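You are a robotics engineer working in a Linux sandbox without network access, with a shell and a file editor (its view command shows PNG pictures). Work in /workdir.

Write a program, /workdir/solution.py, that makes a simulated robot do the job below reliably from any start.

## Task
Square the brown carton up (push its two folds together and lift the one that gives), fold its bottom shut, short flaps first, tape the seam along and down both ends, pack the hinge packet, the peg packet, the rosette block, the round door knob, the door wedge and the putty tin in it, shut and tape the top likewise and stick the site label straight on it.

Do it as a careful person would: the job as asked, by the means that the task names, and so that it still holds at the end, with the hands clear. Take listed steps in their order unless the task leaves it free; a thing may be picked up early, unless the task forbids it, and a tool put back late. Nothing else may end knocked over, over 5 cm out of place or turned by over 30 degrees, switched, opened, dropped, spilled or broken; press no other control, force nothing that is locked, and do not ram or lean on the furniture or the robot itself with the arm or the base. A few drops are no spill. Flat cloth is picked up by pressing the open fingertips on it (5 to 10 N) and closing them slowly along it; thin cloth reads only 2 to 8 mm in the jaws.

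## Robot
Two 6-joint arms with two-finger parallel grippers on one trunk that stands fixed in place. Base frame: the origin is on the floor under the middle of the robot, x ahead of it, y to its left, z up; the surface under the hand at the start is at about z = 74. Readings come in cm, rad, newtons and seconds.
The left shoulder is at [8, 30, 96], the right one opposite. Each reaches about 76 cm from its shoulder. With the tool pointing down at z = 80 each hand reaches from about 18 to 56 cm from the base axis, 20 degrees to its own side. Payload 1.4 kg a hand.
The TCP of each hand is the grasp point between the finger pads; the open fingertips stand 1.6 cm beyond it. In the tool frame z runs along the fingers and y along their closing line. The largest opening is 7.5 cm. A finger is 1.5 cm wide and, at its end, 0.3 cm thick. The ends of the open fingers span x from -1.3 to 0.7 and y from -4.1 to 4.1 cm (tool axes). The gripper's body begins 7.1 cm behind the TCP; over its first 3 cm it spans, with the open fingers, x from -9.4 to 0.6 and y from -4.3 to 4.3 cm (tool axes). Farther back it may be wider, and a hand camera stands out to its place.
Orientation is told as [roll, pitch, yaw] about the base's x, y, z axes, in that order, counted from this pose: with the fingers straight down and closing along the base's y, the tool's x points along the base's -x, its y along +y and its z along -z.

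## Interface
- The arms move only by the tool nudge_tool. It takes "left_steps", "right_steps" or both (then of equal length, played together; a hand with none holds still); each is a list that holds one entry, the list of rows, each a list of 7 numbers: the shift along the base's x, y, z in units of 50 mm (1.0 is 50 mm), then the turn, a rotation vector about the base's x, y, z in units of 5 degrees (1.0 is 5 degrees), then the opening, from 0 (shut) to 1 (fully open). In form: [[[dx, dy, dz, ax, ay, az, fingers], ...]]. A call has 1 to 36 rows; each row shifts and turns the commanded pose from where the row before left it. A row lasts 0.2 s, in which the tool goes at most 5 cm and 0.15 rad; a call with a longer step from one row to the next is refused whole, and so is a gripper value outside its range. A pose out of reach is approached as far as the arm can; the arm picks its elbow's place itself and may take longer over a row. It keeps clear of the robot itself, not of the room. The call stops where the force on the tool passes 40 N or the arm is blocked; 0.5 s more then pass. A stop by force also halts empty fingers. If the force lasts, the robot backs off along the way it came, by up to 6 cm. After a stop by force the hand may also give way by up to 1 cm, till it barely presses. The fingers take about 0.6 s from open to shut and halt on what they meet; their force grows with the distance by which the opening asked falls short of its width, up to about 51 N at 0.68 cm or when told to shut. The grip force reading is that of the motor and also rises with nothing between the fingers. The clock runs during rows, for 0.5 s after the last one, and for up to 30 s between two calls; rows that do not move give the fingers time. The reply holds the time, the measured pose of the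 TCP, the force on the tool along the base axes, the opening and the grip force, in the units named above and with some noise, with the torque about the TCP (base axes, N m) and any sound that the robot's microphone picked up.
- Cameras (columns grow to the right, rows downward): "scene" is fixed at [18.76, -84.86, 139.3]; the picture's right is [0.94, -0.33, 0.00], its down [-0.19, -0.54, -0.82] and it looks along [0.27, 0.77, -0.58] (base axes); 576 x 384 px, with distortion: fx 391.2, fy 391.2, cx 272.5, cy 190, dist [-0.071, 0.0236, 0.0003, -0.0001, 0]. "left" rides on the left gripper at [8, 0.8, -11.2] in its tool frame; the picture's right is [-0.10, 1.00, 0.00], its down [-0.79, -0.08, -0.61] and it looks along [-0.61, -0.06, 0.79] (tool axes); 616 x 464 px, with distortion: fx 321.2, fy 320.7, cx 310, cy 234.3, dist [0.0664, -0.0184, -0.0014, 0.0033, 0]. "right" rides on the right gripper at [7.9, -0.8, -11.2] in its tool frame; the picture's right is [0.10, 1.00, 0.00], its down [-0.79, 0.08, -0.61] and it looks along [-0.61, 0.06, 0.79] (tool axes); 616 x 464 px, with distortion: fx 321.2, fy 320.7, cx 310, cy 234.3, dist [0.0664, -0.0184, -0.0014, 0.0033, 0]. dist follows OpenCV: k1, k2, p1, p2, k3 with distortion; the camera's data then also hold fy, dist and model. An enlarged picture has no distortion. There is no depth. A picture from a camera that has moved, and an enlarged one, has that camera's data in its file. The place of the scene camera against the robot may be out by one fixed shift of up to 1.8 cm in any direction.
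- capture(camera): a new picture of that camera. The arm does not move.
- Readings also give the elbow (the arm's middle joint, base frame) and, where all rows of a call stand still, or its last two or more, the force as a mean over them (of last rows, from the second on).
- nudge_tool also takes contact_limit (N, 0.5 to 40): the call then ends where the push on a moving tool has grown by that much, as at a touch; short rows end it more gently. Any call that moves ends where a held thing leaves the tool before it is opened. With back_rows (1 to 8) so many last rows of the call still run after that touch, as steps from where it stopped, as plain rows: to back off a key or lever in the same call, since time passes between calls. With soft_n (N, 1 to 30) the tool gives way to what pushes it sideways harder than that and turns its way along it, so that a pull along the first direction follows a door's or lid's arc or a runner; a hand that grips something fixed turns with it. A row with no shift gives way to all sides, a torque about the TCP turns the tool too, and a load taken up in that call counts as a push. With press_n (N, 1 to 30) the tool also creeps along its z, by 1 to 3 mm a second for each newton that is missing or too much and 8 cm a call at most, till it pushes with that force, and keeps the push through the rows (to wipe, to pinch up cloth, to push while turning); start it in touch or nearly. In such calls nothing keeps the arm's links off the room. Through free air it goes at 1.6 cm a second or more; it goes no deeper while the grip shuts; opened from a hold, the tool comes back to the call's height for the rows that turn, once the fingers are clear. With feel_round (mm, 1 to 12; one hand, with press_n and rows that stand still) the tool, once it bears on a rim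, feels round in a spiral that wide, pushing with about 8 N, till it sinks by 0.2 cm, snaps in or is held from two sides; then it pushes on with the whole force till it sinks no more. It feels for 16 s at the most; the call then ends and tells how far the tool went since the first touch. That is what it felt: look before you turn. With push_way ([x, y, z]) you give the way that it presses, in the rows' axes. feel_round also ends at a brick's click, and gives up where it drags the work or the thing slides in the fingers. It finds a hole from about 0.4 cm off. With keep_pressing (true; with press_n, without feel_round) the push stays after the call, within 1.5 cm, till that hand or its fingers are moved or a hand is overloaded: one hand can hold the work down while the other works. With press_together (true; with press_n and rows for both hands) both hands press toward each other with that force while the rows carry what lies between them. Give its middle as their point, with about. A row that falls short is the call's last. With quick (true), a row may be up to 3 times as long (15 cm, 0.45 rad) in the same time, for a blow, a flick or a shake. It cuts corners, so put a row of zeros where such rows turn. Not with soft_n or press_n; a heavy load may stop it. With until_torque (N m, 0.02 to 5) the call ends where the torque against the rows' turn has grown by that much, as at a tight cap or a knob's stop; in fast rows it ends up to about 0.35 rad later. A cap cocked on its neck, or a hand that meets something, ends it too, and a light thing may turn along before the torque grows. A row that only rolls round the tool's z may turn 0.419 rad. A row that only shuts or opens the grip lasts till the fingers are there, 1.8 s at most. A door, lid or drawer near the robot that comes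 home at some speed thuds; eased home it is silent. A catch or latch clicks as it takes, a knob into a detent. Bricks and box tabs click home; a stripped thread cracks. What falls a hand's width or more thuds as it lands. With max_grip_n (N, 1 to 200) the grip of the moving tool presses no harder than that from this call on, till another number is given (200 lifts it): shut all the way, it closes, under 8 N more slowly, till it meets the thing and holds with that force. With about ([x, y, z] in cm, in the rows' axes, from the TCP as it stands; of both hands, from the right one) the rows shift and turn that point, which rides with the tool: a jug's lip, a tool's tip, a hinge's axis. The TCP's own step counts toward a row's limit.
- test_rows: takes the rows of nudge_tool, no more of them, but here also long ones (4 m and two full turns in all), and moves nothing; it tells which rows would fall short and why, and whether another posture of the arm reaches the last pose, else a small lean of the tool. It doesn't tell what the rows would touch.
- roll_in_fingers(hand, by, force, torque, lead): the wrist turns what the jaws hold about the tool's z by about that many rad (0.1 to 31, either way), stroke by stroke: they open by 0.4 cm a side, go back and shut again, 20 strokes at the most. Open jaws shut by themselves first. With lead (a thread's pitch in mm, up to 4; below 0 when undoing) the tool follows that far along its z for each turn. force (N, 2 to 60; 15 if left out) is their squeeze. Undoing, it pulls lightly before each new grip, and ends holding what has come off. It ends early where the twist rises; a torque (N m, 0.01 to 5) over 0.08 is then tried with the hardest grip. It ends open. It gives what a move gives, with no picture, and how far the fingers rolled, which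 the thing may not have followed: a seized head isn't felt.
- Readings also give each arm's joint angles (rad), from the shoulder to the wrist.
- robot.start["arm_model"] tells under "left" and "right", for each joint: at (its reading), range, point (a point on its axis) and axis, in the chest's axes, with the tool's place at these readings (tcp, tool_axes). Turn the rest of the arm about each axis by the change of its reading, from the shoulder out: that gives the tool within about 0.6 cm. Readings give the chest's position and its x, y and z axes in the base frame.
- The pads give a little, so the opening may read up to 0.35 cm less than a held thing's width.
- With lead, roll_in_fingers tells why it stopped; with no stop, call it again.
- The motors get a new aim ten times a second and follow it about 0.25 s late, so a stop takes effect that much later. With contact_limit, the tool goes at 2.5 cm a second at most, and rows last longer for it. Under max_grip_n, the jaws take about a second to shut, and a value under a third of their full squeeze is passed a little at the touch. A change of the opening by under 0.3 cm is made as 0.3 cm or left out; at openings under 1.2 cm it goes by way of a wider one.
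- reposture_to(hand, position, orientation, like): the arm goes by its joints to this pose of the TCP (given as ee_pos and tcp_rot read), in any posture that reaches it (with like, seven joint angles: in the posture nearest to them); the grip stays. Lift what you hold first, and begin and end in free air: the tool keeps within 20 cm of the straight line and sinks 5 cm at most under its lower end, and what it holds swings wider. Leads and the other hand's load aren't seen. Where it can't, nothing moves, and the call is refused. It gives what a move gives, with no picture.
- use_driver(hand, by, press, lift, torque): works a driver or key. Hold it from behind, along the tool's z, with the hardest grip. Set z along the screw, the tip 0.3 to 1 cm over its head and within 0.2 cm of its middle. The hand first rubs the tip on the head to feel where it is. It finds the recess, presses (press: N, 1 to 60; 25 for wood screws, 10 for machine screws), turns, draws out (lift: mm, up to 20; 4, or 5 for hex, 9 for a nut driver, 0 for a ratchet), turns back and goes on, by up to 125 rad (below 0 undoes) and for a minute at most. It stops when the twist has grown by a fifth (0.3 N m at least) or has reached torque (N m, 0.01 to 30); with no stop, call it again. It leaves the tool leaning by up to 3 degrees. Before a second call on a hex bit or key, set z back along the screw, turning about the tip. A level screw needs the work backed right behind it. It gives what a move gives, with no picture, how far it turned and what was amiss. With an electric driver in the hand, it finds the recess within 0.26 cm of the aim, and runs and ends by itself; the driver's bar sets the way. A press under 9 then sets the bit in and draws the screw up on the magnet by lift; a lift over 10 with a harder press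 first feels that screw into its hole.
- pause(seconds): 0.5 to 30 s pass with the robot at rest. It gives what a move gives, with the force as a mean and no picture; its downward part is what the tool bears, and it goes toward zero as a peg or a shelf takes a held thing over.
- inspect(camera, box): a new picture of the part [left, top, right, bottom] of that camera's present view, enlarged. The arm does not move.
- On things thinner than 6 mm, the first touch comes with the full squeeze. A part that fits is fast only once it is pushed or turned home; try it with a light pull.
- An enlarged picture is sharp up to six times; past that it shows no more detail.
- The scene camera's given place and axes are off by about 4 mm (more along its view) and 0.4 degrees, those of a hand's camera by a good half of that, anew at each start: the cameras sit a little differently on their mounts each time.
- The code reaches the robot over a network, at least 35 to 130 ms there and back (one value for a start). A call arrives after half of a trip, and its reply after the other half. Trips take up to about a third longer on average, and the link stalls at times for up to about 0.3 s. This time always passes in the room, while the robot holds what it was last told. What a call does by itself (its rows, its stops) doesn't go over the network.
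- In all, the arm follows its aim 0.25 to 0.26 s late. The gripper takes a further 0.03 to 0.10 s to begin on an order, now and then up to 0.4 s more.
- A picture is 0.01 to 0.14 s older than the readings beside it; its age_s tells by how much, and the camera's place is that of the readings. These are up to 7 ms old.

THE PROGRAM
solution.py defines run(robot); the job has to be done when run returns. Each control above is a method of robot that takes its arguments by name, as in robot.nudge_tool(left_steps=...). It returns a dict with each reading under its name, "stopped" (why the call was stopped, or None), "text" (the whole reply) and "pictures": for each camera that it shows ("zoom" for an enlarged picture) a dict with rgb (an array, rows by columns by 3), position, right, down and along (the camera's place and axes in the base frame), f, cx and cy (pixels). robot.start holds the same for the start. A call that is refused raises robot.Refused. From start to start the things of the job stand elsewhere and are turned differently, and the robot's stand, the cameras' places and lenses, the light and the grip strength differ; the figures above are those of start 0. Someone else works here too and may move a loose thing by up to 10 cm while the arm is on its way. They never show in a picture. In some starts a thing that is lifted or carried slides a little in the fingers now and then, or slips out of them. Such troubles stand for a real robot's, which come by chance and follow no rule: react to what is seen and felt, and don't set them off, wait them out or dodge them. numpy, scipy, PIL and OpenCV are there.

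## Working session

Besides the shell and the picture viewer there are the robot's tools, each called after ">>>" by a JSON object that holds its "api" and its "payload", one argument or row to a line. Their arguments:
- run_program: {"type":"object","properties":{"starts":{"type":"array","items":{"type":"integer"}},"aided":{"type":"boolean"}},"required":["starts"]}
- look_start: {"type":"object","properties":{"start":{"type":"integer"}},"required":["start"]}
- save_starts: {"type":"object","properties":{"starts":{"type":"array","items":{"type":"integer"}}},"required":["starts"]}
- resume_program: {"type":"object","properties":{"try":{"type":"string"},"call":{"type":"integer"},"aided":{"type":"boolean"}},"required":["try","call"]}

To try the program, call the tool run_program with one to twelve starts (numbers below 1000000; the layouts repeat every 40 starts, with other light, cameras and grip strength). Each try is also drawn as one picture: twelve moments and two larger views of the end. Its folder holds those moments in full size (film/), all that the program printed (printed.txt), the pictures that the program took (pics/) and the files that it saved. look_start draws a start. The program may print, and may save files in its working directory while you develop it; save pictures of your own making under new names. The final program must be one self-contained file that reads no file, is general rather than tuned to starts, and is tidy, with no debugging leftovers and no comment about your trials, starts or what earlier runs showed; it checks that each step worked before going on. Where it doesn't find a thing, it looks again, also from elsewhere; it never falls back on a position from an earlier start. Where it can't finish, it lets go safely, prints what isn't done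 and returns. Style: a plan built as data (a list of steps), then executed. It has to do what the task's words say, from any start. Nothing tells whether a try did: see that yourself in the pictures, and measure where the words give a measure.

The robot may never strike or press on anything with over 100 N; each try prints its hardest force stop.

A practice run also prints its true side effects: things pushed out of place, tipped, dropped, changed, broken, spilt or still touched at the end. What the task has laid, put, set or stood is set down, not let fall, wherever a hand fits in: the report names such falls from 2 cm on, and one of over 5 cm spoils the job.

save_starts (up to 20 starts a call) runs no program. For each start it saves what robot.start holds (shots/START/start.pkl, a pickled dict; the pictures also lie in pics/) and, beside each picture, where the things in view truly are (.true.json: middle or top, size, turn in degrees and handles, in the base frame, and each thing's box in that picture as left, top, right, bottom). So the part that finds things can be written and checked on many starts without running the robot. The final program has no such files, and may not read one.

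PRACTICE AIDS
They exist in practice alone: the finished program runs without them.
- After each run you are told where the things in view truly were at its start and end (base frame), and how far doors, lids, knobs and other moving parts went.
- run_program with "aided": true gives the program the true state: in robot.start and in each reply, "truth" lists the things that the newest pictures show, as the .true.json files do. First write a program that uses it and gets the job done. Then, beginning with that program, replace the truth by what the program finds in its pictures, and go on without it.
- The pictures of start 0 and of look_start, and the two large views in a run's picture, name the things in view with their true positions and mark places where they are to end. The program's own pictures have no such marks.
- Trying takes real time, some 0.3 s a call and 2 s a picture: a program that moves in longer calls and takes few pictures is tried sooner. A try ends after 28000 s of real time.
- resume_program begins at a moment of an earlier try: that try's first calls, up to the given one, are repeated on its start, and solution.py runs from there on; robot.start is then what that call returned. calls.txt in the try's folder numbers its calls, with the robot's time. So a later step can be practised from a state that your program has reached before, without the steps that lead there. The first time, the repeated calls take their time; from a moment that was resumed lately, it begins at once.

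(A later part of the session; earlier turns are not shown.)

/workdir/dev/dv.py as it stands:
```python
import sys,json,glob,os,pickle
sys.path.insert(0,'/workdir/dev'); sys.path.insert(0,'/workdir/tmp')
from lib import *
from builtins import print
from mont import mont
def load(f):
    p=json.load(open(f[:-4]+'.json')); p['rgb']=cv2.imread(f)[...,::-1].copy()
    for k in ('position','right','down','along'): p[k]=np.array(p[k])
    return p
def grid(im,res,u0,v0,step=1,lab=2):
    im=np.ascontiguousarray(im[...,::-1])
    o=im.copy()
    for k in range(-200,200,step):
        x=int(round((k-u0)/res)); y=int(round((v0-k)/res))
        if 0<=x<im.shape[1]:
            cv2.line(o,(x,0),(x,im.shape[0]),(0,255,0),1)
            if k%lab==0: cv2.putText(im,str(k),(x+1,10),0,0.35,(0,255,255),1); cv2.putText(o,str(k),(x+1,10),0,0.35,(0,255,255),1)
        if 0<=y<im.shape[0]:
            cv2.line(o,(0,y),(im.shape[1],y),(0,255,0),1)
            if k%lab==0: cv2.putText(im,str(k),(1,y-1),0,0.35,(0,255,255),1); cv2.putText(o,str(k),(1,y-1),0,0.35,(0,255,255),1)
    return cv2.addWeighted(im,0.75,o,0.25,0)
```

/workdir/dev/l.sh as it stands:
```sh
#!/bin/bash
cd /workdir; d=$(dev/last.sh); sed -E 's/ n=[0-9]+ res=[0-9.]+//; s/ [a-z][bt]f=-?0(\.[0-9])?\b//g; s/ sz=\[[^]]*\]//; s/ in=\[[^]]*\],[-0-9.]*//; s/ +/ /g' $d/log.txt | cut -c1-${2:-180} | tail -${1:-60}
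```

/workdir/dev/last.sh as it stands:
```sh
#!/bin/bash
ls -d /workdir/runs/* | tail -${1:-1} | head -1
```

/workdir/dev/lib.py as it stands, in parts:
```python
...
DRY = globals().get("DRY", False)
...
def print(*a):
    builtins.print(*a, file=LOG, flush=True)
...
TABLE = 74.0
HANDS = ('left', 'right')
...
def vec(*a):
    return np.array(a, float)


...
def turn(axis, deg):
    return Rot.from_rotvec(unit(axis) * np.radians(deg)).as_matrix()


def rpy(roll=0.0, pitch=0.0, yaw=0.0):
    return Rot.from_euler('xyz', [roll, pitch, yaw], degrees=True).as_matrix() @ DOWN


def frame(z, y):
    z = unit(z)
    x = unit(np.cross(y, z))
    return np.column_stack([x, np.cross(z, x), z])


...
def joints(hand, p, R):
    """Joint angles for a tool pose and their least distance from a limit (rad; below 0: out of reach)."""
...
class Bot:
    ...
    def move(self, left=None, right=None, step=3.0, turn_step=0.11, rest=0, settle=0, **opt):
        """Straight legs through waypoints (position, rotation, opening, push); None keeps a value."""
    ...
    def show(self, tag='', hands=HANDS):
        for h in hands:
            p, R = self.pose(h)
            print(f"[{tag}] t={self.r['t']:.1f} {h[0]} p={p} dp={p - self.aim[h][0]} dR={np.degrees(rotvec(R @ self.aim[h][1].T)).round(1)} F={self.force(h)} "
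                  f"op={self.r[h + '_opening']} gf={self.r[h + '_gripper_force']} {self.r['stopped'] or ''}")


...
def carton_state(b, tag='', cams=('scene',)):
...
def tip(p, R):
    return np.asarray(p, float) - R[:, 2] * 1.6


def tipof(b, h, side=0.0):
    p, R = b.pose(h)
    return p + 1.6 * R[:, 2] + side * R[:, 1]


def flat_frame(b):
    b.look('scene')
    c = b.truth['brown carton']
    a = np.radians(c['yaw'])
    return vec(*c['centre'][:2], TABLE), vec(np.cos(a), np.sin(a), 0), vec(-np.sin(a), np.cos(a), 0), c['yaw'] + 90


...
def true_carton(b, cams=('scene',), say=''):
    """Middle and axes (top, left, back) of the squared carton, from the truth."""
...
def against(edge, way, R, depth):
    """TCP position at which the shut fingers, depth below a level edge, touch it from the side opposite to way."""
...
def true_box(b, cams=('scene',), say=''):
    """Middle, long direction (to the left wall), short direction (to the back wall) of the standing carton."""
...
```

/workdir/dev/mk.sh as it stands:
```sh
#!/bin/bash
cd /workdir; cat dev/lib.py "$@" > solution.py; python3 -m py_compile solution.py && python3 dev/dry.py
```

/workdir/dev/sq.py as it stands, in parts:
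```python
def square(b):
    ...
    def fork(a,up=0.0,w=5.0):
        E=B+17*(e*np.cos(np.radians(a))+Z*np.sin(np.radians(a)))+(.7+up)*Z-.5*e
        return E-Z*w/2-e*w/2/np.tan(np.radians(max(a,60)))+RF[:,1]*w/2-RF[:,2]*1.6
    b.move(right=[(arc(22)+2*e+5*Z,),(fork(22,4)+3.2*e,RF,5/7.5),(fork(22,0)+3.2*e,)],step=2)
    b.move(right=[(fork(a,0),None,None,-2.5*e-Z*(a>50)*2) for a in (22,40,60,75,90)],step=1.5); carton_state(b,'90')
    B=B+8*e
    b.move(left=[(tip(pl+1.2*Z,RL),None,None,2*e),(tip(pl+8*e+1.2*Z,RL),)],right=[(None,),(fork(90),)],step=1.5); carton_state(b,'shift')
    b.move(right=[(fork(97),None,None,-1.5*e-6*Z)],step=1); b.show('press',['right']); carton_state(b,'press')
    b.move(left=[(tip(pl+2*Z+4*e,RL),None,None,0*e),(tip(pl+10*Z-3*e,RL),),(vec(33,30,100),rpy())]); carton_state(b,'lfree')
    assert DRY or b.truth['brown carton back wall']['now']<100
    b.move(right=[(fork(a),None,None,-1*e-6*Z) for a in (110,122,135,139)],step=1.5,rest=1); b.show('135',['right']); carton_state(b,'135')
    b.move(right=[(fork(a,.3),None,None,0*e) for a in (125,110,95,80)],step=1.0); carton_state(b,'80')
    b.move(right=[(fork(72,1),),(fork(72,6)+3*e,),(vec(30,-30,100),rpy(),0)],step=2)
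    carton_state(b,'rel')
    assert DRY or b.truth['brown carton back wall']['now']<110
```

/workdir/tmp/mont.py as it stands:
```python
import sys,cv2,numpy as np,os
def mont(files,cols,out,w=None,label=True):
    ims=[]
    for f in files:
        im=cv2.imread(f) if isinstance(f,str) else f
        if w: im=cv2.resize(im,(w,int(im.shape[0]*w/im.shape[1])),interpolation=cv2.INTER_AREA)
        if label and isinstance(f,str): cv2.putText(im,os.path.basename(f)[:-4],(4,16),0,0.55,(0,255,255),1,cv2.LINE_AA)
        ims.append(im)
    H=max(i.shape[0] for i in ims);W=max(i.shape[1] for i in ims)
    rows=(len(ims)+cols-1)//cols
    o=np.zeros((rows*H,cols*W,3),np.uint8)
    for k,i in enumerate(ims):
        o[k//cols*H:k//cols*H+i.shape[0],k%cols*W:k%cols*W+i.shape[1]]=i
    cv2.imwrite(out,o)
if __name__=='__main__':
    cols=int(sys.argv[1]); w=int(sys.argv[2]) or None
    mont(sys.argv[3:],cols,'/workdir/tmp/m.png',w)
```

>>> {"api": "resume_program", "payload": {
  "try": "031_start0",
  "call": 39,
  "aided": true
}}

```text
start 0: the program ran to its end; ended at 80 s after 19 calls; force stops 0; side effects: none; picture: runs/032_start0/film.png
truly, at the start (base frame, cm): brown carton middle [43.5, 4.0, 74.2], turned -90.0 degrees; hinge packet middle [35.1, 28.1, 75.4], turned -179.0 degrees; brown carton inside top [39.0, 4.0, 82.8], turned -90.0 degrees; peg packet middle [32.9, 41.0, 75.7], turned -21.0 degrees; rosette block middle [62.6, 12.4, 75.2], turned -23.0 degrees; round door knob middle [46.6, 30.4, 75.9], turned 103.0 degrees; door wedge middle [59.4, 23.2, 75.5], turned -88.0 degrees; putty tin middle [63.4, 35.5, 75.7], turned -34.0 degrees; site label middle [42.0, -50.0, 81.5], turned -90.0 degrees; brown carton back bottom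 flap middle [34.1, -13.0, 75.2], turned to 0.0 degrees (shut 90.0, open 0.0); brown carton front bottom flap middle [34.1, 4.0, 74.2], turned to 0.0 degrees (shut 90.0, open 0.0); brown carton left bottom flap middle [34.5, 7.5, 74.9], turned to 0.0 degrees (shut 90.0, open 0.0); brown carton right bottom flap middle [34.5, -16.5, 74.5], turned to -0.0 degrees (shut 90.0, open 0.0); brown carton back wall middle [43.5, -13.0, 75.2], turned to 178.0 degrees (shut 90.0, open 0.0); brown carton left wall middle [43.5, 7.5, 74.9], turned to 2.0 degrees (shut 90.0, open 0.0); brown carton right wall middle [43.5, -16.5, 74.5], turned to 2.0 degrees (shut 90.0, open 0.0)
truly, at the end (base frame, cm): brown carton middle [36.7, -1.3, 87.6], turned -21.0 degrees; hinge packet middle [35.1, 28.1, 75.4], turned -179.0 degrees; brown carton inside top [39.8, 6.8, 92.1], turned -21.0 degrees; peg packet middle [32.9, 41.0, 75.7], turned -21.0 degrees; rosette block middle [62.7, 12.4, 75.2], turned -22.0 degrees; round door knob middle [46.6, 30.4, 75.9], turned 103.0 degrees; door wedge middle [59.4, 23.2, 75.5], turned -88.0 degrees; site label middle [42.0, -50.0, 81.5], turned -90.0 degrees; brown carton left bottom flap middle [32.8, 7.6, 96.6], turned to 1.5 degrees (shut 90.0, open 0.0); brown carton back bottom flap middle [51.5, 8.0, 97.0], turned to -2.5 degrees (shut 90.0, open 0.0); brown carton left wall middle [32.7, 7.7, 87.6], turned to 51.6 degrees (shut 90.0, open 0.0); brown carton front bottom flap middle [36.7, -1.3, 97.0], turned to -0.6 degrees (shut 90.0, open 0.0); brown carton back wall middle [51.4, 7.8, 87.6], turned to 128.4 degrees (shut 90.0, open 0.0); brown carton right bottom flap middle [55.3, -1.1, 96.6], turned to 1.3 degrees (shut 90.0, open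 0.0); brown carton right wall middle [55.4, -1.2, 87.6], turned to 51.6 degrees (shut 90.0, open 0.0); brown carton left top flap middle [32.7, 7.7, 78.7], turned to 0.0 degrees (shut 90.0, open 0.0)
truly, parts that move: brown carton back bottom flap turns from 90 (shut) to 0 (open) degrees: 0 at the start, -12.7 to 1.1 on the way, -2.5 at the end; brown carton front bottom flap turns from 90 (shut) to 0 (open) degrees: 0 at the start, -3.6 to 1.2 on the way, -0.6 at the end; brown carton left bottom flap turns from 90 (shut) to 0 (open) degrees: 0 at the start, -2.2 to 5.1 on the way, 1.5 at the end; brown carton right bottom flap turns from 90 (shut) to 0 (open) degrees: -0 at the start, -0 to 6.4 on the way, 1.3 at the end; brown carton back wall turns from 90 (shut) to 0 (open) degrees: 178 at the start, 105.1 to 178 on the way, 128.4 at the end; brown carton left wall turns from 90 (shut) to 0 (open) degrees: 2 at the start, 2 to 74.9 on the way, 51.6 at the end; brown carton right wall turns from 90 (shut) to 0 (open) degrees: 2 at the start, 2 to 74.9 on the way, 51.6 at the end; brown carton right top flap turns from 90 (shut) to 0 (open) degrees: -0 at the start, -0 to 0.1 on the way, 0.1 at the end
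```

```bash
cd /workdir; dev/l.sh 40 170 | grep -v '^\['; python3 tmp/mont.py 3 480 $(ls runs/032_start0/pics/*scene.png | tail -9| head -6)
```

```text
 !! taken || stopped: None
resumed /workdir/runs/031_start0/state.pkl 62.3 0.18
<start> n=4 m=[43.25 1.25 87.6 ] a=103/0.00 s=-4/0.00 bbf=-2 bw=107 fbf=1 lbf=-2 lw=73 rw=73
{'left': (array([ 0.23, 0.29, 1.48, 1.12, 0.91, -1.17]), np.float64(0.4103345922470103)), 'right': (array([ 0.27, 0.48, 1.2 , 1.3 , 0.89, -1.33]), np.float64(0.2319382259
 [ 0.76 0.08 -0.64]
 [-0.64 -0. -0.77]]
<pre> n=3 m=[43.25 1.25 87.6 ] a=103/-0.00 s=-4/-0.00 bbf=-2 fbf=1 lbf=-2 lw=73 rw=73
<30> n=4 m=[43.65 1.15 87.6 ] a=129/0.00 s=4/0.00 bbf=-2 bw=126 lbf=3 lw=54 rbf=4 rw=54
<60> n=4 m=[44.7 1.22 87.6 ] a=145/0.00 s=5/0.00 bbf=-2 bw=142 fbf=-1 lbf=3 lw=38 rbf=2 rw=38
<80> n=4 m=[44.7 1. 87.6] a=149/0.00 s=4/0.00 bbf=-2 bw=146 fbf=-2 lbf=4 lw=34 rbf=4 rw=34
<95> n=4 m=[44.75 0.95 87.6 ] a=151/0.00 s=4/0.00 bbf=-3 bw=148 fbf=-3 lbf=5 lw=32 rbf=5 rw=32
<110> n=4 m=[44.87 0.85 87.6 ] a=154/0.00 s=1/0.00 bbf=-5 bw=155 fbf=-4 lbf=5 lw=25 rbf=6 rw=25
<125> n=4 m=[44.85 0.8 87.6 ] a=155/0.00 s=-0/0.00 bbf=-4 bw=157 fbf=-3 lbf=5 lw=23 rbf=6 rw=23
<140> n=4 m=[44.85 1. 87.6 ] a=158/0.00 s=6/0.00 bw=154 fbf=-1 lbf=2 lw=26 rbf=3 rw=26
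<rel> n=4 m=[44.05 3.25 87.6 ] a=159/0.00 s=32/0.00 bbf=-2 bw=128 fbf=-1 lbf=2 lw=52 rbf=1 rw=52
```

View /workdir/tmp/m.png

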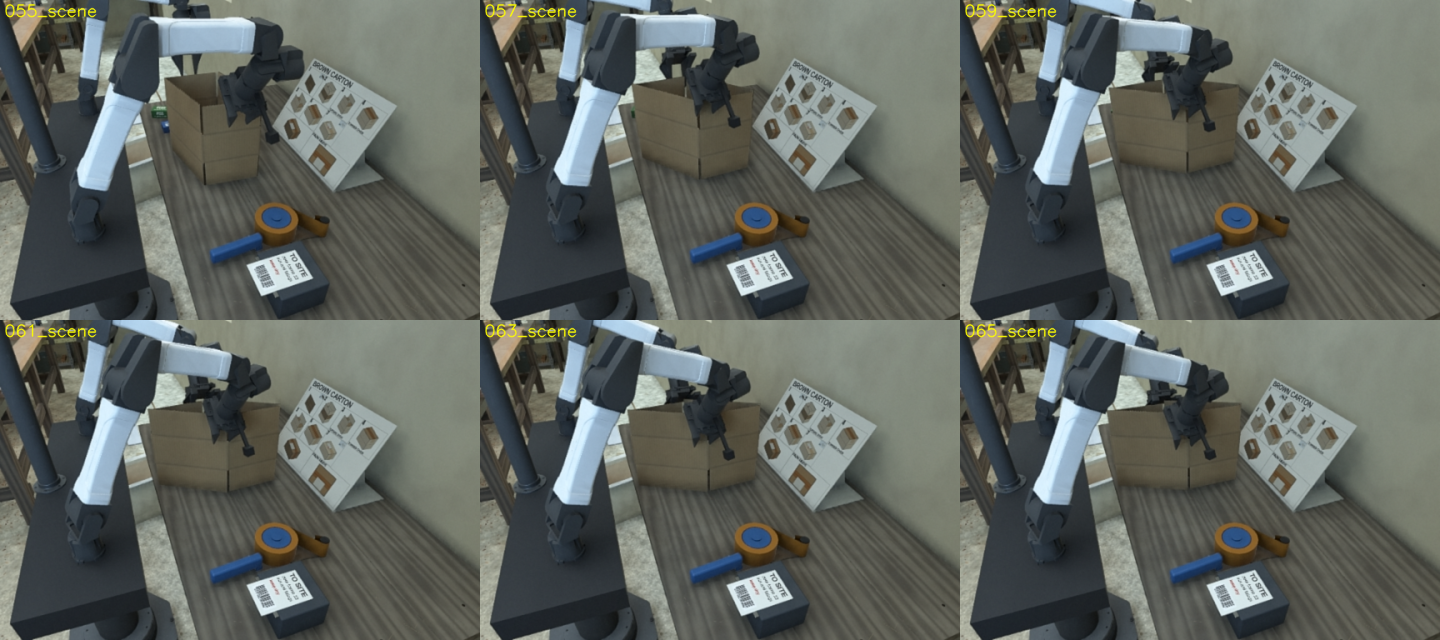

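```bash
cd /workdir; dev/l.sh 40 170 | grep '^\[' | head -8; python3 tmp/mont.py 4 400 $(ls runs/032_start0/film/* | tail -12 | head -12); ls runs/032_start0/film runs/032_start0/pics | head -40
```

```text
[pre] t=66.8 l p=[41.41 20.53 99.53] dp=[-0.26 0.12 -0.2 ] dR=[-0.3 1.1 0.1] F=[ 0.9 -0.6 0.4] op=4.47 gf=0.0 
[pre] t=66.8 r p=[ 44.72 -18.06 99.45] dp=[-0.11 -0.15 -0.28] dR=[-0.6 0.7 -0.5] F=[-4.9 -0.8 -2.1] op=4.54 gf=0.1 
[30] t=69.0 l p=[42.26 11.79 98.76] dp=[-0.15 0.35 -0.16] dR=[0.8 0.3 0.2] F=[0.4 2.6 1.6] op=4.47 gf=0.0 
[30] t=69.0 r p=[44.17 -9.4 98.71] dp=[ 0.08 -0.46 -0.21] dR=[-0.8 0.3 -0.4] F=[ 0.3 -1.5 2.7] op=4.54 gf=0.1 
[60] t=70.3 l p=[42.26 9.61 96.62] dp=[-0.33 0.35 -0.11] dR=[0.5 0.8 0. ] F=[-0.9 2.3 2.9] op=4.47 gf=0.2 
[60] t=70.3 r p=[43.8 -7.19 96.5 ] dp=[-0.11 -0.43 -0.23] dR=[-0.9 0.6 -0.3] F=[ 0.4 -1.2 3. ] op=4.54 gf=0.0 
[80] t=71.5 l p=[42.28 8.85 94.74] dp=[-0.37 0.31 -0.03] dR=[0.2 1. 0. ] F=[-0.3 1.8 2.1] op=4.49 gf=0.1 
[80] t=71.5 r p=[44. -6.41 94.88] dp=[ 0.15 -0.37 0.11] dR=[-0.4 0.1 -0.6] F=[ 0.2 -1.2 2.1] op=4.54 gf=0.2 
runs/032_start0/film:
00_45s.png
01_51s.png
02_62s.png
03_62s.png
04_63s.png
05_69s.png
06_70s.png
07_73s.png
08_74s.png
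09_75s.png
10_80s.png
11_80s.png

runs/032_start0/pics:
052_scene.json
052_scene.png
053_scene.json
053_scene.png
055_scene.json
055_scene.png
057_scene.json
057_scene.png
059_scene.json
059_scene.png
061_scene.json
061_scene.png
063_scene.json
063_scene.png
065_scene.json
065_scene.png
067_scene.json
067_scene.png
069_scene.json
069_scene.png
071_scene.json
071_scene.png
```

```bash
cd /workdir
python3 - <<'E'
s=open('dev/sq.py').read()
i=s.index("    b.move(right=[(fork(a,.3),None,None,0*e) for a in (125,110,95,80)]")
s=s[:i]+'''    b.move(right=[(fork(a),None,None,-6*Z) for a in (125,110,98,90)],step=1.0); carton_state(b,'90'); b.show('90',['right'])
    b.memo.update(B=B,e=e,n=n,yaw=yaw)
'''
open('dev/sq2.py','w').write(s)
E
cat > dev/e10.py <<'E'
def lying_flap(b):
    e,n=b.memo['e'],b.memo['n']
    m,C=true_carton(b,say='held') if not DRY else (vec(44,-4,82.6),np.eye(3))
    H=m-12.2*e-4.9*n-Z*1.5
    def at(psi,r=6.3):
        beta=np.radians(np.interp(psi,[0,90,130],[50,45,35]))
        z=(n*np.cos(beta)+e*np.sin(beta))*np.cos(.2)-Z*np.sin(.2)
        R=frame(z,Z)
        return tip(H+r*(-n*np.cos(np.radians(psi))+e*np.sin(np.radians(psi))),R),R
    p,R=at(0)
    b.move(left=[(p-5*e+12*Z,R,0),(p-3*e,),(p-1*e,)]); b.show('pre')
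    for psi in (10,20,35,50,70,90,105,120,135):
        b.move(left=[at(psi-6),at(psi)],step=1.5,rest=2); b.show(str(psi)); true_carton(b,say=str(psi))
    for psi in (110,90,70,50,30):
        b.move(left=[at(psi+10),at(psi)],step=1.5,rest=2); b.show(str(psi)); true_carton(b,say=str(psi))
def run(robot):
    b=Bot(robot)
    square(b)
    lying_flap(b)
E
dev/mk.sh dev/sq2.py dev/e10.py
```

```text
    ~~~~~~~~~~^^^
  File "/workdir/solution.py", line 449, in lying_flap
    b.move(left=[(p-5*e+12*Z,R,0),(p-3*e,),(p-1*e,)]); b.show('pre')
    ~~~~~~^^^^^^^^^^^^^^^^^^^^^^^^^^^^^^^^^^^^^^^^^^^
  File "/workdir/solution.py", line 171, in move
    raise RuntimeError(f'margin {h} {margin:.2f} {p} {q2}')
RuntimeError: margin left -0.05 [31.94 16.35 94.24] [ 0.58 -0.67  3.1  -0.56  1.48 -1.4 ]
```

```bash
cd /workdir; cat > tmp/t1.py <<'E'
import sys; sys.path.insert(0,'/workdir/dev')
from dv import *
e,n=-Y,X
for m in (vec(44,-4,82.6),vec(47,-4,82.6)):
  H=m-12.2*e-4.9*n-Z*1.5
  for pit in (10,20,30,40):
    out=[]
    for psi,off in ((0,3),(0,0),(45,0),(90,0),(135,0)):
        beta=np.radians(np.interp(psi,[0,90,130],[50,45,35]))
        z=(n*np.cos(beta)+e*np.sin(beta))*np.cos(np.radians(pit))-Z*np.sin(np.radians(pit))
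        R=frame(z,Z)
        q,mg=joints('left',tip(H-off*e+6.3*(-n*np.cos(np.radians(psi))+e*np.sin(np.radians(psi))),R),R)
        out.append(round(float(mg),2))
    print(m,pit,out,q)
E
python3 tmp/t1.py
```

```text
[44.  -4.  82.6] 10 [-1.09, -0.94, -0.61, -0.36, -0.22] [ 0.77  0.98  2.52 -1.76  1.72 -1.54]
[44.  -4.  82.6] 20 [-0.66, -0.5, -0.18, 0.03, 0.15] [ 0.76  0.76  2.55 -1.39  1.71 -1.52]
[44.  -4.  82.6] 30 [-0.01, 0.06, 0.24, 0.43, 0.55] [ 0.76  0.58  2.5  -0.98  1.7  -1.5 ]
[44.  -4.  82.6] 40 [0.08, 0.16, 0.34, 0.5, 0.57] [ 0.75  0.47  2.39 -0.59  1.68 -1.48]
[47.  -4.  82.6] 10 [-0.87, -0.76, -0.49, -0.26, -0.13] [ 0.7   0.98  2.43 -1.66  1.66 -1.56]
[47.  -4.  82.6] 20 [-0.41, -0.31, -0.08, 0.12, 0.23] [ 0.7   0.78  2.45 -1.31  1.65 -1.54]
[47.  -4.  82.6] 30 [0.08, 0.15, 0.33, 0.46, 0.52] [ 0.69  0.62  2.4  -0.92  1.64 -1.53]
[47.  -4.  82.6] 40 [0.18, 0.25, 0.43, 0.46, 0.53] [ 0.69  0.52  2.29 -0.54  1.63 -1.52]
```

```bash
cd /workdir; sed -i 's/np.cos(.2)-Z\*np.sin(.2)/np.cos(.58)-Z*np.sin(.58)/; s/H=m-12.2\*e-4.9\*n-Z\*1.5/H=m-12.2*e-4.9*n-Z*3.5/; s/(p-5\*e+12\*Z,R,0),(p-3\*e,)/(p-3*e+14*Z+4*n,R,0),(p-2.5*e+3*Z,)/' dev/e10.py; dev/mk.sh dev/sq2.py dev/e10.py
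```

```text
dry ok, t=64
```

>>> {"api": "run_program", "payload": {
  "starts": [0],
  "aided": true
}}

```text
start 0: the program crashed; ended at 42 s after 25 calls; force stops 0; side effects: site carton back is still touched; picture: runs/033_start0/film.png
truly, at the start (base frame, cm): brown carton middle [43.5, 4.0, 74.2], turned -90.0 degrees; hinge packet middle [35.1, 28.1, 75.4], turned -179.0 degrees; brown carton inside top [39.0, 4.0, 82.8], turned -90.0 degrees; peg packet middle [32.9, 41.0, 75.7], turned -21.0 degrees; rosette block middle [62.6, 12.4, 75.2], turned -23.0 degrees; round door knob middle [46.6, 30.4, 75.9], turned 103.0 degrees; door wedge middle [59.4, 23.2, 75.5], turned -88.0 degrees; putty tin middle [63.4, 35.5, 75.7], turned -34.0 degrees; site label middle [42.0, -50.0, 81.5], turned -90.0 degrees; brown carton back bottom flap middle [34.1, -13.0, 75.2], turned to 0.0 degrees (shut 90.0, open 0.0); brown carton front bottom flap middle [34.1, 4.0, 74.2], turned to 0.0 degrees (shut 90.0, open 0.0); brown carton left bottom flap middle [34.5, 7.5, 74.9], turned to 0.0 degrees (shut 90.0, open 0.0); brown carton right bottom flap middle [34.5, -16.5, 74.5], turned to -0.0 degrees (shut 90.0, open 0.0); brown carton back wall middle [43.5, -13.0, 75.2], turned to 178.0 degrees (shut 90.0, open 0.0); brown carton left wall middle [43.5, 7.5, 74.9], turned to 2.0 degrees (shut 90.0, open 0.0); brown carton right wall middle [43.5, -16.5, 74.5], turned to 2.0 degrees (shut 90.0, open 0.0)
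truly, at the end (base frame, cm): brown carton middle [43.9, -5.0, 74.2], turned -91.0 degrees; hinge packet middle [35.1, 28.1, 75.4], turned -179.0 degrees; peg packet middle [32.9, 41.0, 75.7], turned -21.0 degrees; round door knob middle [46.6, 30.4, 75.9], turned 103.0 degrees; door wedge middle [59.4, 23.2, 75.5], turned -88.0 degrees; putty tin middle [63.4, 35.5, 75.7], turned -34.0 degrees; site label middle [42.0, -50.0, 81.5], turned -90.0 degrees; brown carton right wall middle [43.7, -14.7, 82.6], turned to 106.7 degrees (shut 90.0, open 0.0); brown carton right bottom flap middle [34.7, -14.5, 82.5], turned to -0.0 degrees (shut 90.0, open 0.0); brown carton back wall middle [44.0, -0.1, 90.8], turned to 73.3 degrees (shut 90.0, open 0.0); brown carton right top flap middle [52.6, -14.9, 82.5], turned to -0.0 degrees (shut 90.0, open 0.0); brown carton back bottom flap middle [34.6, 0.2, 90.8], turned to 0.0 degrees (shut 90.0, open 0.0); brown carton back top flap middle [53.4, -0.3, 90.8], turned to 0.0 degrees (shut 90.0, open 0.0); brown carton front bottom flap middle [34.5, -4.7, 74.3], turned to 1.2 degrees (shut 90.0, open 0.0); brown carton front top flap middle [53.3, -5.2, 74.2], turned to 0.2 degrees (shut 90.0, open 0.0); brown carton left wall middle [44.3, 9.6, 82.5], turned to 106.7 degrees (shut 90.0, open 0.0)
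truly, parts that move: brown carton back bottom flap turns from 90 (shut) to 0 (open) degrees: 0 at the start, 0 to 0 on the way, 0 at the end; brown carton front bottom flap turns from 90 (shut) to 0 (open) degrees: 0 at the start, 0 to 1.2 on the way, 1.2 at the end; brown carton left bottom flap turns from 90 (shut) to 0 (open) degrees: 0 at the start, 0 to 0 on the way, 0 at the end; brown carton right bottom flap turns from 90 (shut) to 0 (open) degrees: -0 at the start, -0 to -0 on the way, -0 at the end; brown carton back wall turns from 90 (shut) to 0 (open) degrees: 178 at the start, 45 to 178 on the way, 73.3 at the end; brown carton left wall turns from 90 (shut) to 0 (open) degrees: 2 at the start, 2 to 106.7 on the way, 106.7 at the end; brown carton right wall turns from 90 (shut) to 0 (open) degrees: 2 at the start, 2 to 135 on the way, 106.7 at the end; brown carton left top flap turns from 90 (shut) to 0 (open) degrees: 0 at the start, 0 to 1.8 on the way, 1.4 at the end
Traceback (most recent call last):
  File "solution.py", line 457, in run
    lying_flap(b)
    ~~~~~~~~~~^^^
  File "solution.py", line 449, in lying_flap
    b.move(left=[(p-3*e+14*Z+4*n,R,0),(p-2.5*e+3*Z,),(p-1*e,)]); b.show('pre')
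    ~~~~~~^^^^^^^^^^^^^^^^^^^^^^^^^^^^^^^^^^^^^^^^^^^^^^^^^^^^^
  File "solution.py", line 171, in move
    raise RuntimeError(f'margin {h} {margin:.2f} {p} {q2}')
RuntimeError: margin left -0.02 [31.9  13.14 82.92] [ 0.59  0.27  3.07 -1.17  1.33 -1.73]
```

```bash
cd /workdir; dev/l.sh 8 200; tail -3 runs/033_start0/calls.txt
```

```text
[press] t=31.9 r p=[ 42.25 -12.08 92.06] dp=[ 0.06 -0.93 -0.22] dR=[-1.3 0.6 -0.6] F=[-3.9 -5.6 7.9] op=5.05 gf=4.8 
<press> c=[44.6, -2.9, 74.3] yaw=-92.0 tilt=1 bw=85.7 ltf=1.4 lw=94.3 rw=94.3
<lfree> c=[44.6, -2.9, 74.2] yaw=-92.0 tilt=0 bw=82.1 fbf=1.2 rw=97.9
[135] t=37.9 r p=[41.87 -3.35 87.09] dp=[-0.32 -0.39 0.53] dR=[0.7 0.7 0.3] F=[-1.7 -5.3 13. ] op=4.98 gf=0.5 
<135> c=[44.3, -3.3, 74.2] yaw=-92.0 tilt=0 bw=45.0 fbf=1.2 rw=135.0
<90> c=[43.9, -5.0, 74.2] yaw=-91.0 tilt=0 bw=73.3 fbf=1.2 rw=106.7
[90] t=41.7 r p=[ 41.52 -12.98 91.32] dp=[-0.67 -0.06 -1.08] dR=[-0.6 2. -0. ] F=[2.9 1. 2.3] op=5.0 gf=1.2 
<held> m=[43.96 -2.59 82.54] top=[ 1. -0.03 0. ] left=[0.03 1. 0. ] bw=73 fbf=1 rw=107
23 41.7 s nudge_tool
24 41.8 s capture
25 41.9 s capture
```

```bash
cd /workdir
cat tmp/lay.py | head -40; python3 tmp/lay.py; ls -t tmp/*.png | head -3
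```

```text
import json,numpy as np,cv2,glob
ims=[]
for k in range(20):
    T={}
    for c in('scene','left','right'):
        for t in json.load(open(f'shots/{k}/pics/000_{c}.true.json'))['things']: T[t['name']]=t
    im=np.full((230,400,3),255,np.uint8)
    P=lambda p:(int(200-p[1]*2.7),int(240-p[0]*2.7))
    for x in (20,40,60,80): cv2.line(im,P((x,-80)),P((x,80)),(225,225,225))
    for y in range(-60,61,20): cv2.line(im,P((0,y)),P((90,y)),(225,225,225) if y else (170,170,170))
    def box(c,sx,sy,yaw,col):
        a=np.radians(yaw);e=np.array([np.cos(a),np.sin(a)]);n=np.array([-e[1],e[0]])
        cv2.polylines(im,[np.array([P(np.array(c[:2])+e*sx/2*i+n*sy/2*j) for i,j in((1,1),(1,-1),(-1,-1),(-1,1))])],1,col,1)
    for n,t in T.items():
        if n=='brown carton':
            a=np.radians(t['yaw']); box(np.array(t['centre'][:2])+8.5*np.array([np.cos(a),np.sin(a)]),41,27,t['yaw'],(0,90,160))
            cv2.putText(im,f"{k}: {t['centre'][0]:.0f},{t['centre'][1]:.0f},{t['yaw']+90:.0f}",(5,225),0,.5,(0,0,0))
        elif not n.startswith('brown'): box(t['centre'],*t['size'][:2],t['yaw'],(255,0,0) if 'gun' in n else (0,0,200) if 'label' in n else (0,130,0))
    ims.append(cv2.copyMakeBorder(im,0,1,0,1,0))
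cv2.imwrite('tmp/m.png',np.vstack([np.hstack(ims[i:i+4]) for i in range(0,20,4)]))
print(set(n for n in T if not n.startswith('brown')))
{'door wedge', 'rosette block', 'hinge packet', 'putty tin', 'round door knob', 'peg packet', 'blue tape gun'}
tmp/m.png
tmp/a.png
tmp/m1.png
```

View /workdir/tmp/m.png

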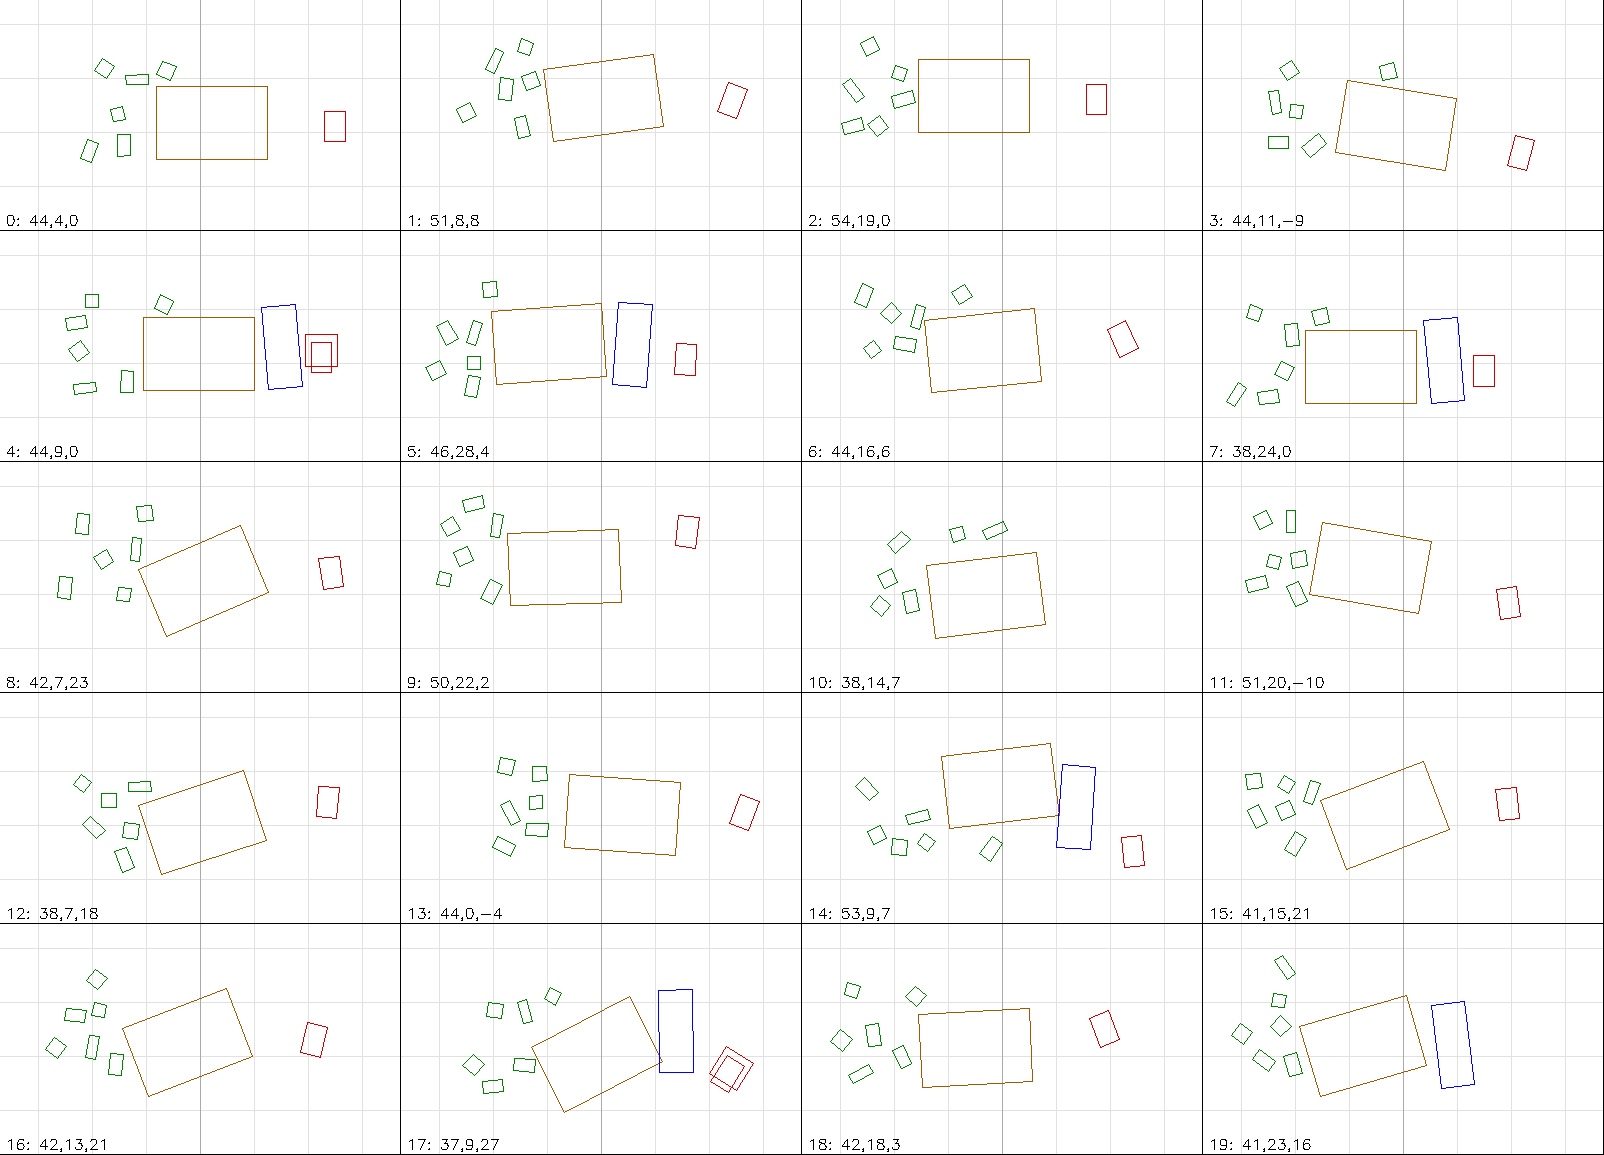

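```bash
cd /workdir; cat > tmp/t1.py <<'E'
import sys; sys.path.insert(0,'/workdir/dev')
from dv import *
def tool(gam,rot,yaw=0):
    F=turn(Z,yaw)@turn(Y,rot)
    return frame(F@vec(np.cos(np.radians(gam)),-np.sin(np.radians(gam)),0),F@Z)
for p0 in (vec(32.4,-5.4,80.4),vec(36,-5.4,80.4),vec(36,-10,80.4)):
  for gam in (30,40,50):
    print(p0,gam,[[round(float(joints('left',p0-k*tool(gam,b)[:,2],tool(gam,b))[1]),2) for k in (0,6)] for b in (20,25,30,35,40)])
for gam in (40,50):
  for p1 in (vec(49.5,0,99),vec(49.5,0,101),vec(46,4,101)):
    print('end',gam,p1,[round(float(joints('left',p1,tool(gam,r))[1]),2) for r in (70,80,90)])
# twist
for h,sg in (('left',1),('right',-1)):
  for pit in (10,20,30):
    print(h,pit,[round(float(joints(h,vec(44,12*sg,98.5),rpy(0,-pit,y))[1]),2) for y in (-55,-30,0,25,50)])
E
python3 tmp/t1.py
```

```text
[32.4 -5.4 80.4] 30 [[0.27, 0.25], [0.43, 0.44], [0.58, 0.49], [0.7, 0.51], [0.72, 0.55]]
[32.4 -5.4 80.4] 40 [[0.06, -0.06], [0.2, 0.11], [0.34, 0.29], [0.47, 0.36], [0.6, 0.39]]
[32.4 -5.4 80.4] 50 [[-0.11, -0.32], [0.01, -0.17], [0.13, -0.01], [0.25, 0.16], [0.36, 0.29]]
[36.  -5.4 80.4] 30 [[0.29, 0.23], [0.44, 0.41], [0.59, 0.53], [0.73, 0.56], [0.79, 0.6]]
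[36.  -5.4 80.4] 40 [[0.11, -0.04], [0.24, 0.14], [0.37, 0.31], [0.51, 0.43], [0.63, 0.46]]
[36.  -5.4 80.4] 50 [[-0.04, -0.24], [0.07, -0.09], [0.19, 0.07], [0.31, 0.23], [0.43, 0.37]]
[ 36.  -10.   80.4] 30 [[0.44, 0.39], [0.59, 0.56], [0.73, 0.72], [0.86, 0.75], [0.98, 0.79]]
[ 36.  -10.   80.4] 40 [[0.26, 0.14], [0.39, 0.29], [0.51, 0.45], [0.63, 0.6], [0.75, 0.63]]
[ 36.  -10.   80.4] 50 [[0.11, -0.07], [0.22, 0.07], [0.32, 0.21], [0.43, 0.35], [0.54, 0.48]]
end 40 [49.5  0.  99. ] [0.85, 0.57, 0.09]
end 40 [ 49.5   0.  101. ] [0.76, 0.47, -0.11]
end 40 [ 46.   4. 101.] [0.83, 0.58, 0.31]
end 50 [49.5  0.  99. ] [0.91, 0.78, 0.5]
end 50 [ 49.5   0.  101. ] [0.91, 0.7, 0.38]
end 50 [ 46.   4. 101.] [0.88, 0.75, 0.51]
left 10 [0.13, 0.15, 0.14, 0.09, 0.03]
left 20 [0.39, 0.45, 0.41, 0.28, 0.09]
left 30 [0.63, 0.73, 0.66, 0.46, 0.14]
right 10 [0.01, 0.08, 0.14, 0.15, 0.14]
right 20 [0.05, 0.25, 0.41, 0.45, 0.41]
right 30 [0.06, 0.4, 0.66, 0.73, 0.66]
```

```bash
cd /workdir; cat > dev/s1.py <<'E'
def square(b):
    c,e,n,yaw=flat_frame(b)
    RL=rpy(-25,0,yaw); RR=rpy(-5,-20,yaw)
    low=lambda: tipof(b,'right')
    pl=c-12.7*e; pr=c+30.0*e-n*0.5
    b.move(left=[(tip(pl+6*Z,RL),RL,0)],right=[(tip(pr+12*Z,RR),RR,0),(tip(pr+6*Z,RR),)])
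    b.move(left=[(tip(pl+1.5*Z,RL),)],right=[(tip(pr+1.5*Z,RR),)],step=1.5)
    b.move(left=[(tip(pl-.3*Z,RL),)],right=[(tip(pr-.1*Z,RR),)],step=.4,rest=1)
    zr=low()[2]-TABLE
    pr=pr+Z*(zr+.3)
    b.move(right=[(tip(pr,RR),),(tip(pr-2.5*e,RR),),(None,None,None,-4*e)],step=0.5)
    pr=pr+e*((low()-pr)@e)
    b.move(right=[(tip(pr,RR),None,None,-9*e),(tip(pr+1.8*Z,RR),)],step=0.5)
    b.move(right=[(None,None,None,-e*28)],left=[(None,None,None,e*22)])
    th=180-b.truth['brown carton back wall']['now']; print('th',round(th,1))
    assert th>4 or DRY
    B=pr-17*e
    def arc(a,R=RR,s=2.5):
        return against(B+17*(e*np.cos(np.radians(a))+Z*np.sin(np.radians(a)))+.7*Z-.5*e,-e,R,s)
    b.move(right=[(arc(12,s=.7),None,None,-14*e),(arc(25,s=1.2),None,None,-7*e),(arc(40,s=2),None,None,-4*e),(arc(60),None,None,-2.5*e),(arc(75),),(arc(90),),(arc(100),)],
           left=[(None,None,None,12*e),(None,None,None,6*e),(None,None,None,3*e),(tip(pl,rpy(-38,0,yaw)),rpy(-38,0,yaw))],step=1.5); carton_state(b,'100')
    b.move(right=[(arc(a),None,None,0*e) for a in (85,70,50,35,22)]+[(arc(22)+2*e,)],step=2); carton_state(b,'22')
    b.move(left=[(tip(pl+2*Z-e,RL),RL,None,0*e),(tip(pl+16*Z-3*e,RL),)],right=[(arc(22)+2*e+6*Z,),(vec(30,-38,100),rpy())]); carton_state(b,'rest')
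    b.memo.update(c=B-12*e,e=e,n=n,yaw=yaw)


def stand_up(b,to,gam=40,bend=28):
    c,e,n,yaw=[b.memo[k] for k in ('c','e','n','yaw')]
    roof=np.array(b.truth['brown carton back wall']['centre']) if not DRY else c+16*e+6.4*Z
    def tool(rot,yaw):
        F=turn(Z,yaw)@turn(Y,rot)
        return frame(F@vec(np.cos(np.radians(gam)),-np.sin(np.radians(gam)),0),F@Z)
    p0=roof-6.5*e-10.9*n; R=tool(bend,yaw)
    b.move(left=[(p0-3*n-4*e+14*Z,R,1),(p0-5.5*n-2*e+3*Z,),(p0-4.5*n,),(p0,)],step=2.5); b.show('at',['left']); carton_state(b,'at')
    b.move(left=[(p0+Z*1,None,.4),(p0+Z*3,None,0)],rest=2); b.show('grip',['left']); carton_state(b,'grip')
    p1=to+vec(5.5,0,0); p1[2]=TABLE+24.5
    def at(rot,lift=0):
        f=(rot-bend)/(90-bend); r=np.radians(rot-10*np.cos(np.radians(rot)))
        p=p0+(p1-p0)*f; p[2]=TABLE+24.5*np.sin(r)+9*np.cos(r)+lift
        return p,tool(rot,yaw*(1-f))
    b.move(left=[at(bend),at(45),at(60),at(75),at(90,1)],step=2); b.show('90',['left']); true_box(b,say='90')
    b.move(left=[at(90,-.3)],step=1); true_box(b,say='down')
    p,R=b.aim['left']
    b.move(left=[(p,R,.6),(p,),(p,),(p-R[:,2]*7,),(p+vec(-8,14,6),turn(Y,-20)@R)],step=1.5); true_box(b,say='rel')


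def twist(b):
    m,a,s=true_box(b,say='before')
    if DRY: m,a,s=vec(44,0,87.6),Y,turn(Z,-50)@X
    sg={'left':1,'right':-1}
    ya=np.degrees(np.arctan2(a[1],a[0]))-90; ys=np.degrees(np.arctan2(s[1],s[0]))
    def at(h,ya,ys,up=0,m=m):
        return m*vec(1,1,0)+turn(Z,ya)@Y*12*sg[h]+Z*(98.3+up),rpy(0,-25,ys)
    def both(f,**o): b.move(**{h:f(h) for h in HANDS},**o)
    both(lambda h:[(at(h,ya,ys,8)[0]+Y*sg[h]*3,at(h,ya,ys)[1],1),at(h,ya,ys,6),at(h,ya,ys)],step=2.5); b.show('at'); true_box(b,say='at')
    both(lambda h:[(None,None,0)],rest=2); b.show('grip'); true_box(b,say='grip')
    to=vec(43,0,0)
    both(lambda h:[at(h,0,0,0,to)]); b.show('90'); true_box(b,say='90')
    both(lambda h:[at(h,-10,40,0,to)]); b.show('135'); true_box(b,say='135')
    both(lambda h:[at(h,0,0,0,to)]); b.show('90'); true_box(b,say='90')
    both(lambda h:[(None,None,.6)],rest=2); true_box(b,say='open')
    both(lambda h:[at(h,0,0,6,to)]); true_box(b,say='up')


def end_on(out,beta):
    z=-Z*np.cos(np.radians(beta))-out*np.sin(np.radians(beta))
    return frame(z,np.cross(out,Z))


def short_flaps(b):
    m,a,s=true_box(b,say='start')
    if DRY: m,a,s=vec(43,0,87.6),Y,X
    assert abs(a@s)<.17
    def at(h,psi,r=6.0):
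        out=a if h=='left' else -a
        R=end_on(out,np.interp(psi,[0,90,130],[50,45,35]))
        p=m+out*12.2+Z*4.9+r*(Z*np.cos(np.radians(psi))-out*np.sin(np.radians(psi)))
        return tip(p,R),R
    def both(f,**o): b.move(**{h:f(h) for h in HANDS},**o)
    sg={'left':1,'right':-1}
    both(lambda h:[(b.aim[h][0]+a*sg[h]*9,None,1),(at(h,0)[0]+a*sg[h]*5+3*Z,at(h,0)[1]),(at(h,0)[0]+a*sg[h]*2,)]); b.show('pre'); true_box(b,say='pre')
    for psi in (15,30,60,80,95,110,125,140):
        both(lambda h:[at(h,psi-8),at(h,psi)],step=1.5,rest=2); b.show(str(psi)); m2,a2,s2=true_box(b,say=str(psi))
        assert DRY or abs(a2@s2)<.4
    both(lambda h:[at(h,p) for p in (120,100,80,60,30)]+[(at(h,0)[0]+a*sg[h]*8,)],step=1.5); true_box(b,say='rel')
E
cat > dev/r.py <<'E'
def run(robot):
    b=Bot(robot)
    square(b)
    stand_up(b,vec(44,0,0))
    twist(b)
    short_flaps(b)
E
dev/mk.sh dev/s1.py dev/r.py
```

```text
    ~~~~~~~~^^^^^^^^^^^^^^^
  File "/workdir/solution.py", line 447, in stand_up
    b.move(left=[(p,R,.6),(p,),(p,),(p-R[:,2]*7,),(p+vec(-8,14,6),turn(Y,-20)@R)],step=1.5); true_box(b,say='rel')
    ~~~~~~^^^^^^^^^^^^^^^^^^^^^^^^^^^^^^^^^^^^^^^^^^^^^^^^^^^^^^^^^^^^^^^^^^^^^^^^^^^^^^^^^
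  File "/workdir/solution.py", line 171, in move
    raise RuntimeError(f'margin {h} {margin:.2f} {p} {q2}')
RuntimeError: margin left -0.03 [ 49.5    2.7  101.42] [ 0.43  1.    0.24  1.57  0.95 -1.03]
```

```bash
cd /workdir; python3 - <<'E'
s=open('dev/s1.py').read()
s=s.replace("(p,R,.6),(p,),(p,),(p-R[:,2]*7,),(p+vec(-8,14,6),turn(Y,-20)@R)]","(p,R,.8),(p,),(p,),(p+vec(-.7,2,5),turn(Y,-20)@R),(p+vec(-8,14,8),turn(Y,-25)@R)]")
open('dev/s1.py','w').write(s)
E
dev/mk.sh dev/s1.py dev/r.py
```

```text
    ~~~~^^^^^^^^^^^^^^^^^^^^^^^^^^^^^^^^^^^^^^^^^^^^^^^^^^^^^^^^^^^^^^^^^^^^^^^^^^^^^^^^^^^^^^^^^^^^^
  File "/workdir/solution.py", line 457, in both
    def both(f,**o): b.move(**{h:f(h) for h in HANDS},**o)
                     ~~~~~~^^^^^^^^^^^^^^^^^^^^^^^^^^^^^^^
  File "/workdir/solution.py", line 171, in move
    raise RuntimeError(f'margin {h} {margin:.2f} {p} {q2}')
RuntimeError: margin right -0.02 [ 41.67 -18.83 105.25] [0.35 0.4  1.03 1.55 1.9  1.05]
```

```bash
cd /workdir; python3 - <<'E'
s=open('dev/s1.py').read()
s=s.replace("rpy(0,-25,ys)","rpy(0,-33,ys)").replace("(at(h,ya,ys,8)[0]+Y*sg[h]*3,at(h,ya,ys)[1],1),at(h,ya,ys,6),at(h,ya,ys)]","(at(h,ya,ys,6.5)[0]+Y*sg[h]*8,at(h,ya,ys)[1],1),at(h,ya,ys,6),at(h,ya,ys)]")
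open('dev/s1.py','w').write(s)
E
dev/mk.sh dev/s1.py dev/r.py
```

```text
    ~~~~^^^^^^^^^^^^^^^^^^^^^^^^^^^^^^^^^^^^^^^^^^^^^^^^^^^^^^^^^^^^^^^^^^^^^^^^^^^^^^^^^^^^^^^^^^^^^^^
  File "/workdir/solution.py", line 457, in both
    def both(f,**o): b.move(**{h:f(h) for h in HANDS},**o)
                     ~~~~~~^^^^^^^^^^^^^^^^^^^^^^^^^^^^^^^
  File "/workdir/solution.py", line 171, in move
    raise RuntimeError(f'margin {h} {margin:.2f} {p} {q2}')
RuntimeError: margin right -0.02 [ 44.   -16.   104.55] [0.48 0.49 0.96 1.55 2.13 1.32]
```

```bash
cd /workdir; python3 - <<'E'
s=open('dev/s1.py').read()
s=s.replace("return p,tool(rot,yaw*(1-f))","return p,tool(rot,yaw*(1-f)+18*f)").replace("vec(44,0,87.6),Y,turn(Z,-50)@X","vec(44,0,87.6),turn(Z,18)@Y,turn(Z,-32)@X").replace("at(h,-10,40,0,to)","at(h,-18,30,0,to)")
s=s.replace("p1=to+vec(5.5,0,0)","p1=to+turn(Z,18)@vec(5.5,0,0)")
open('dev/s1.py','w').write(s)
E
sed -i 's/vec(44,0,0)/vec(43,0,0)/' dev/r.py; dev/mk.sh dev/s1.py dev/r.py
```

```text
dry ok, t=72
```

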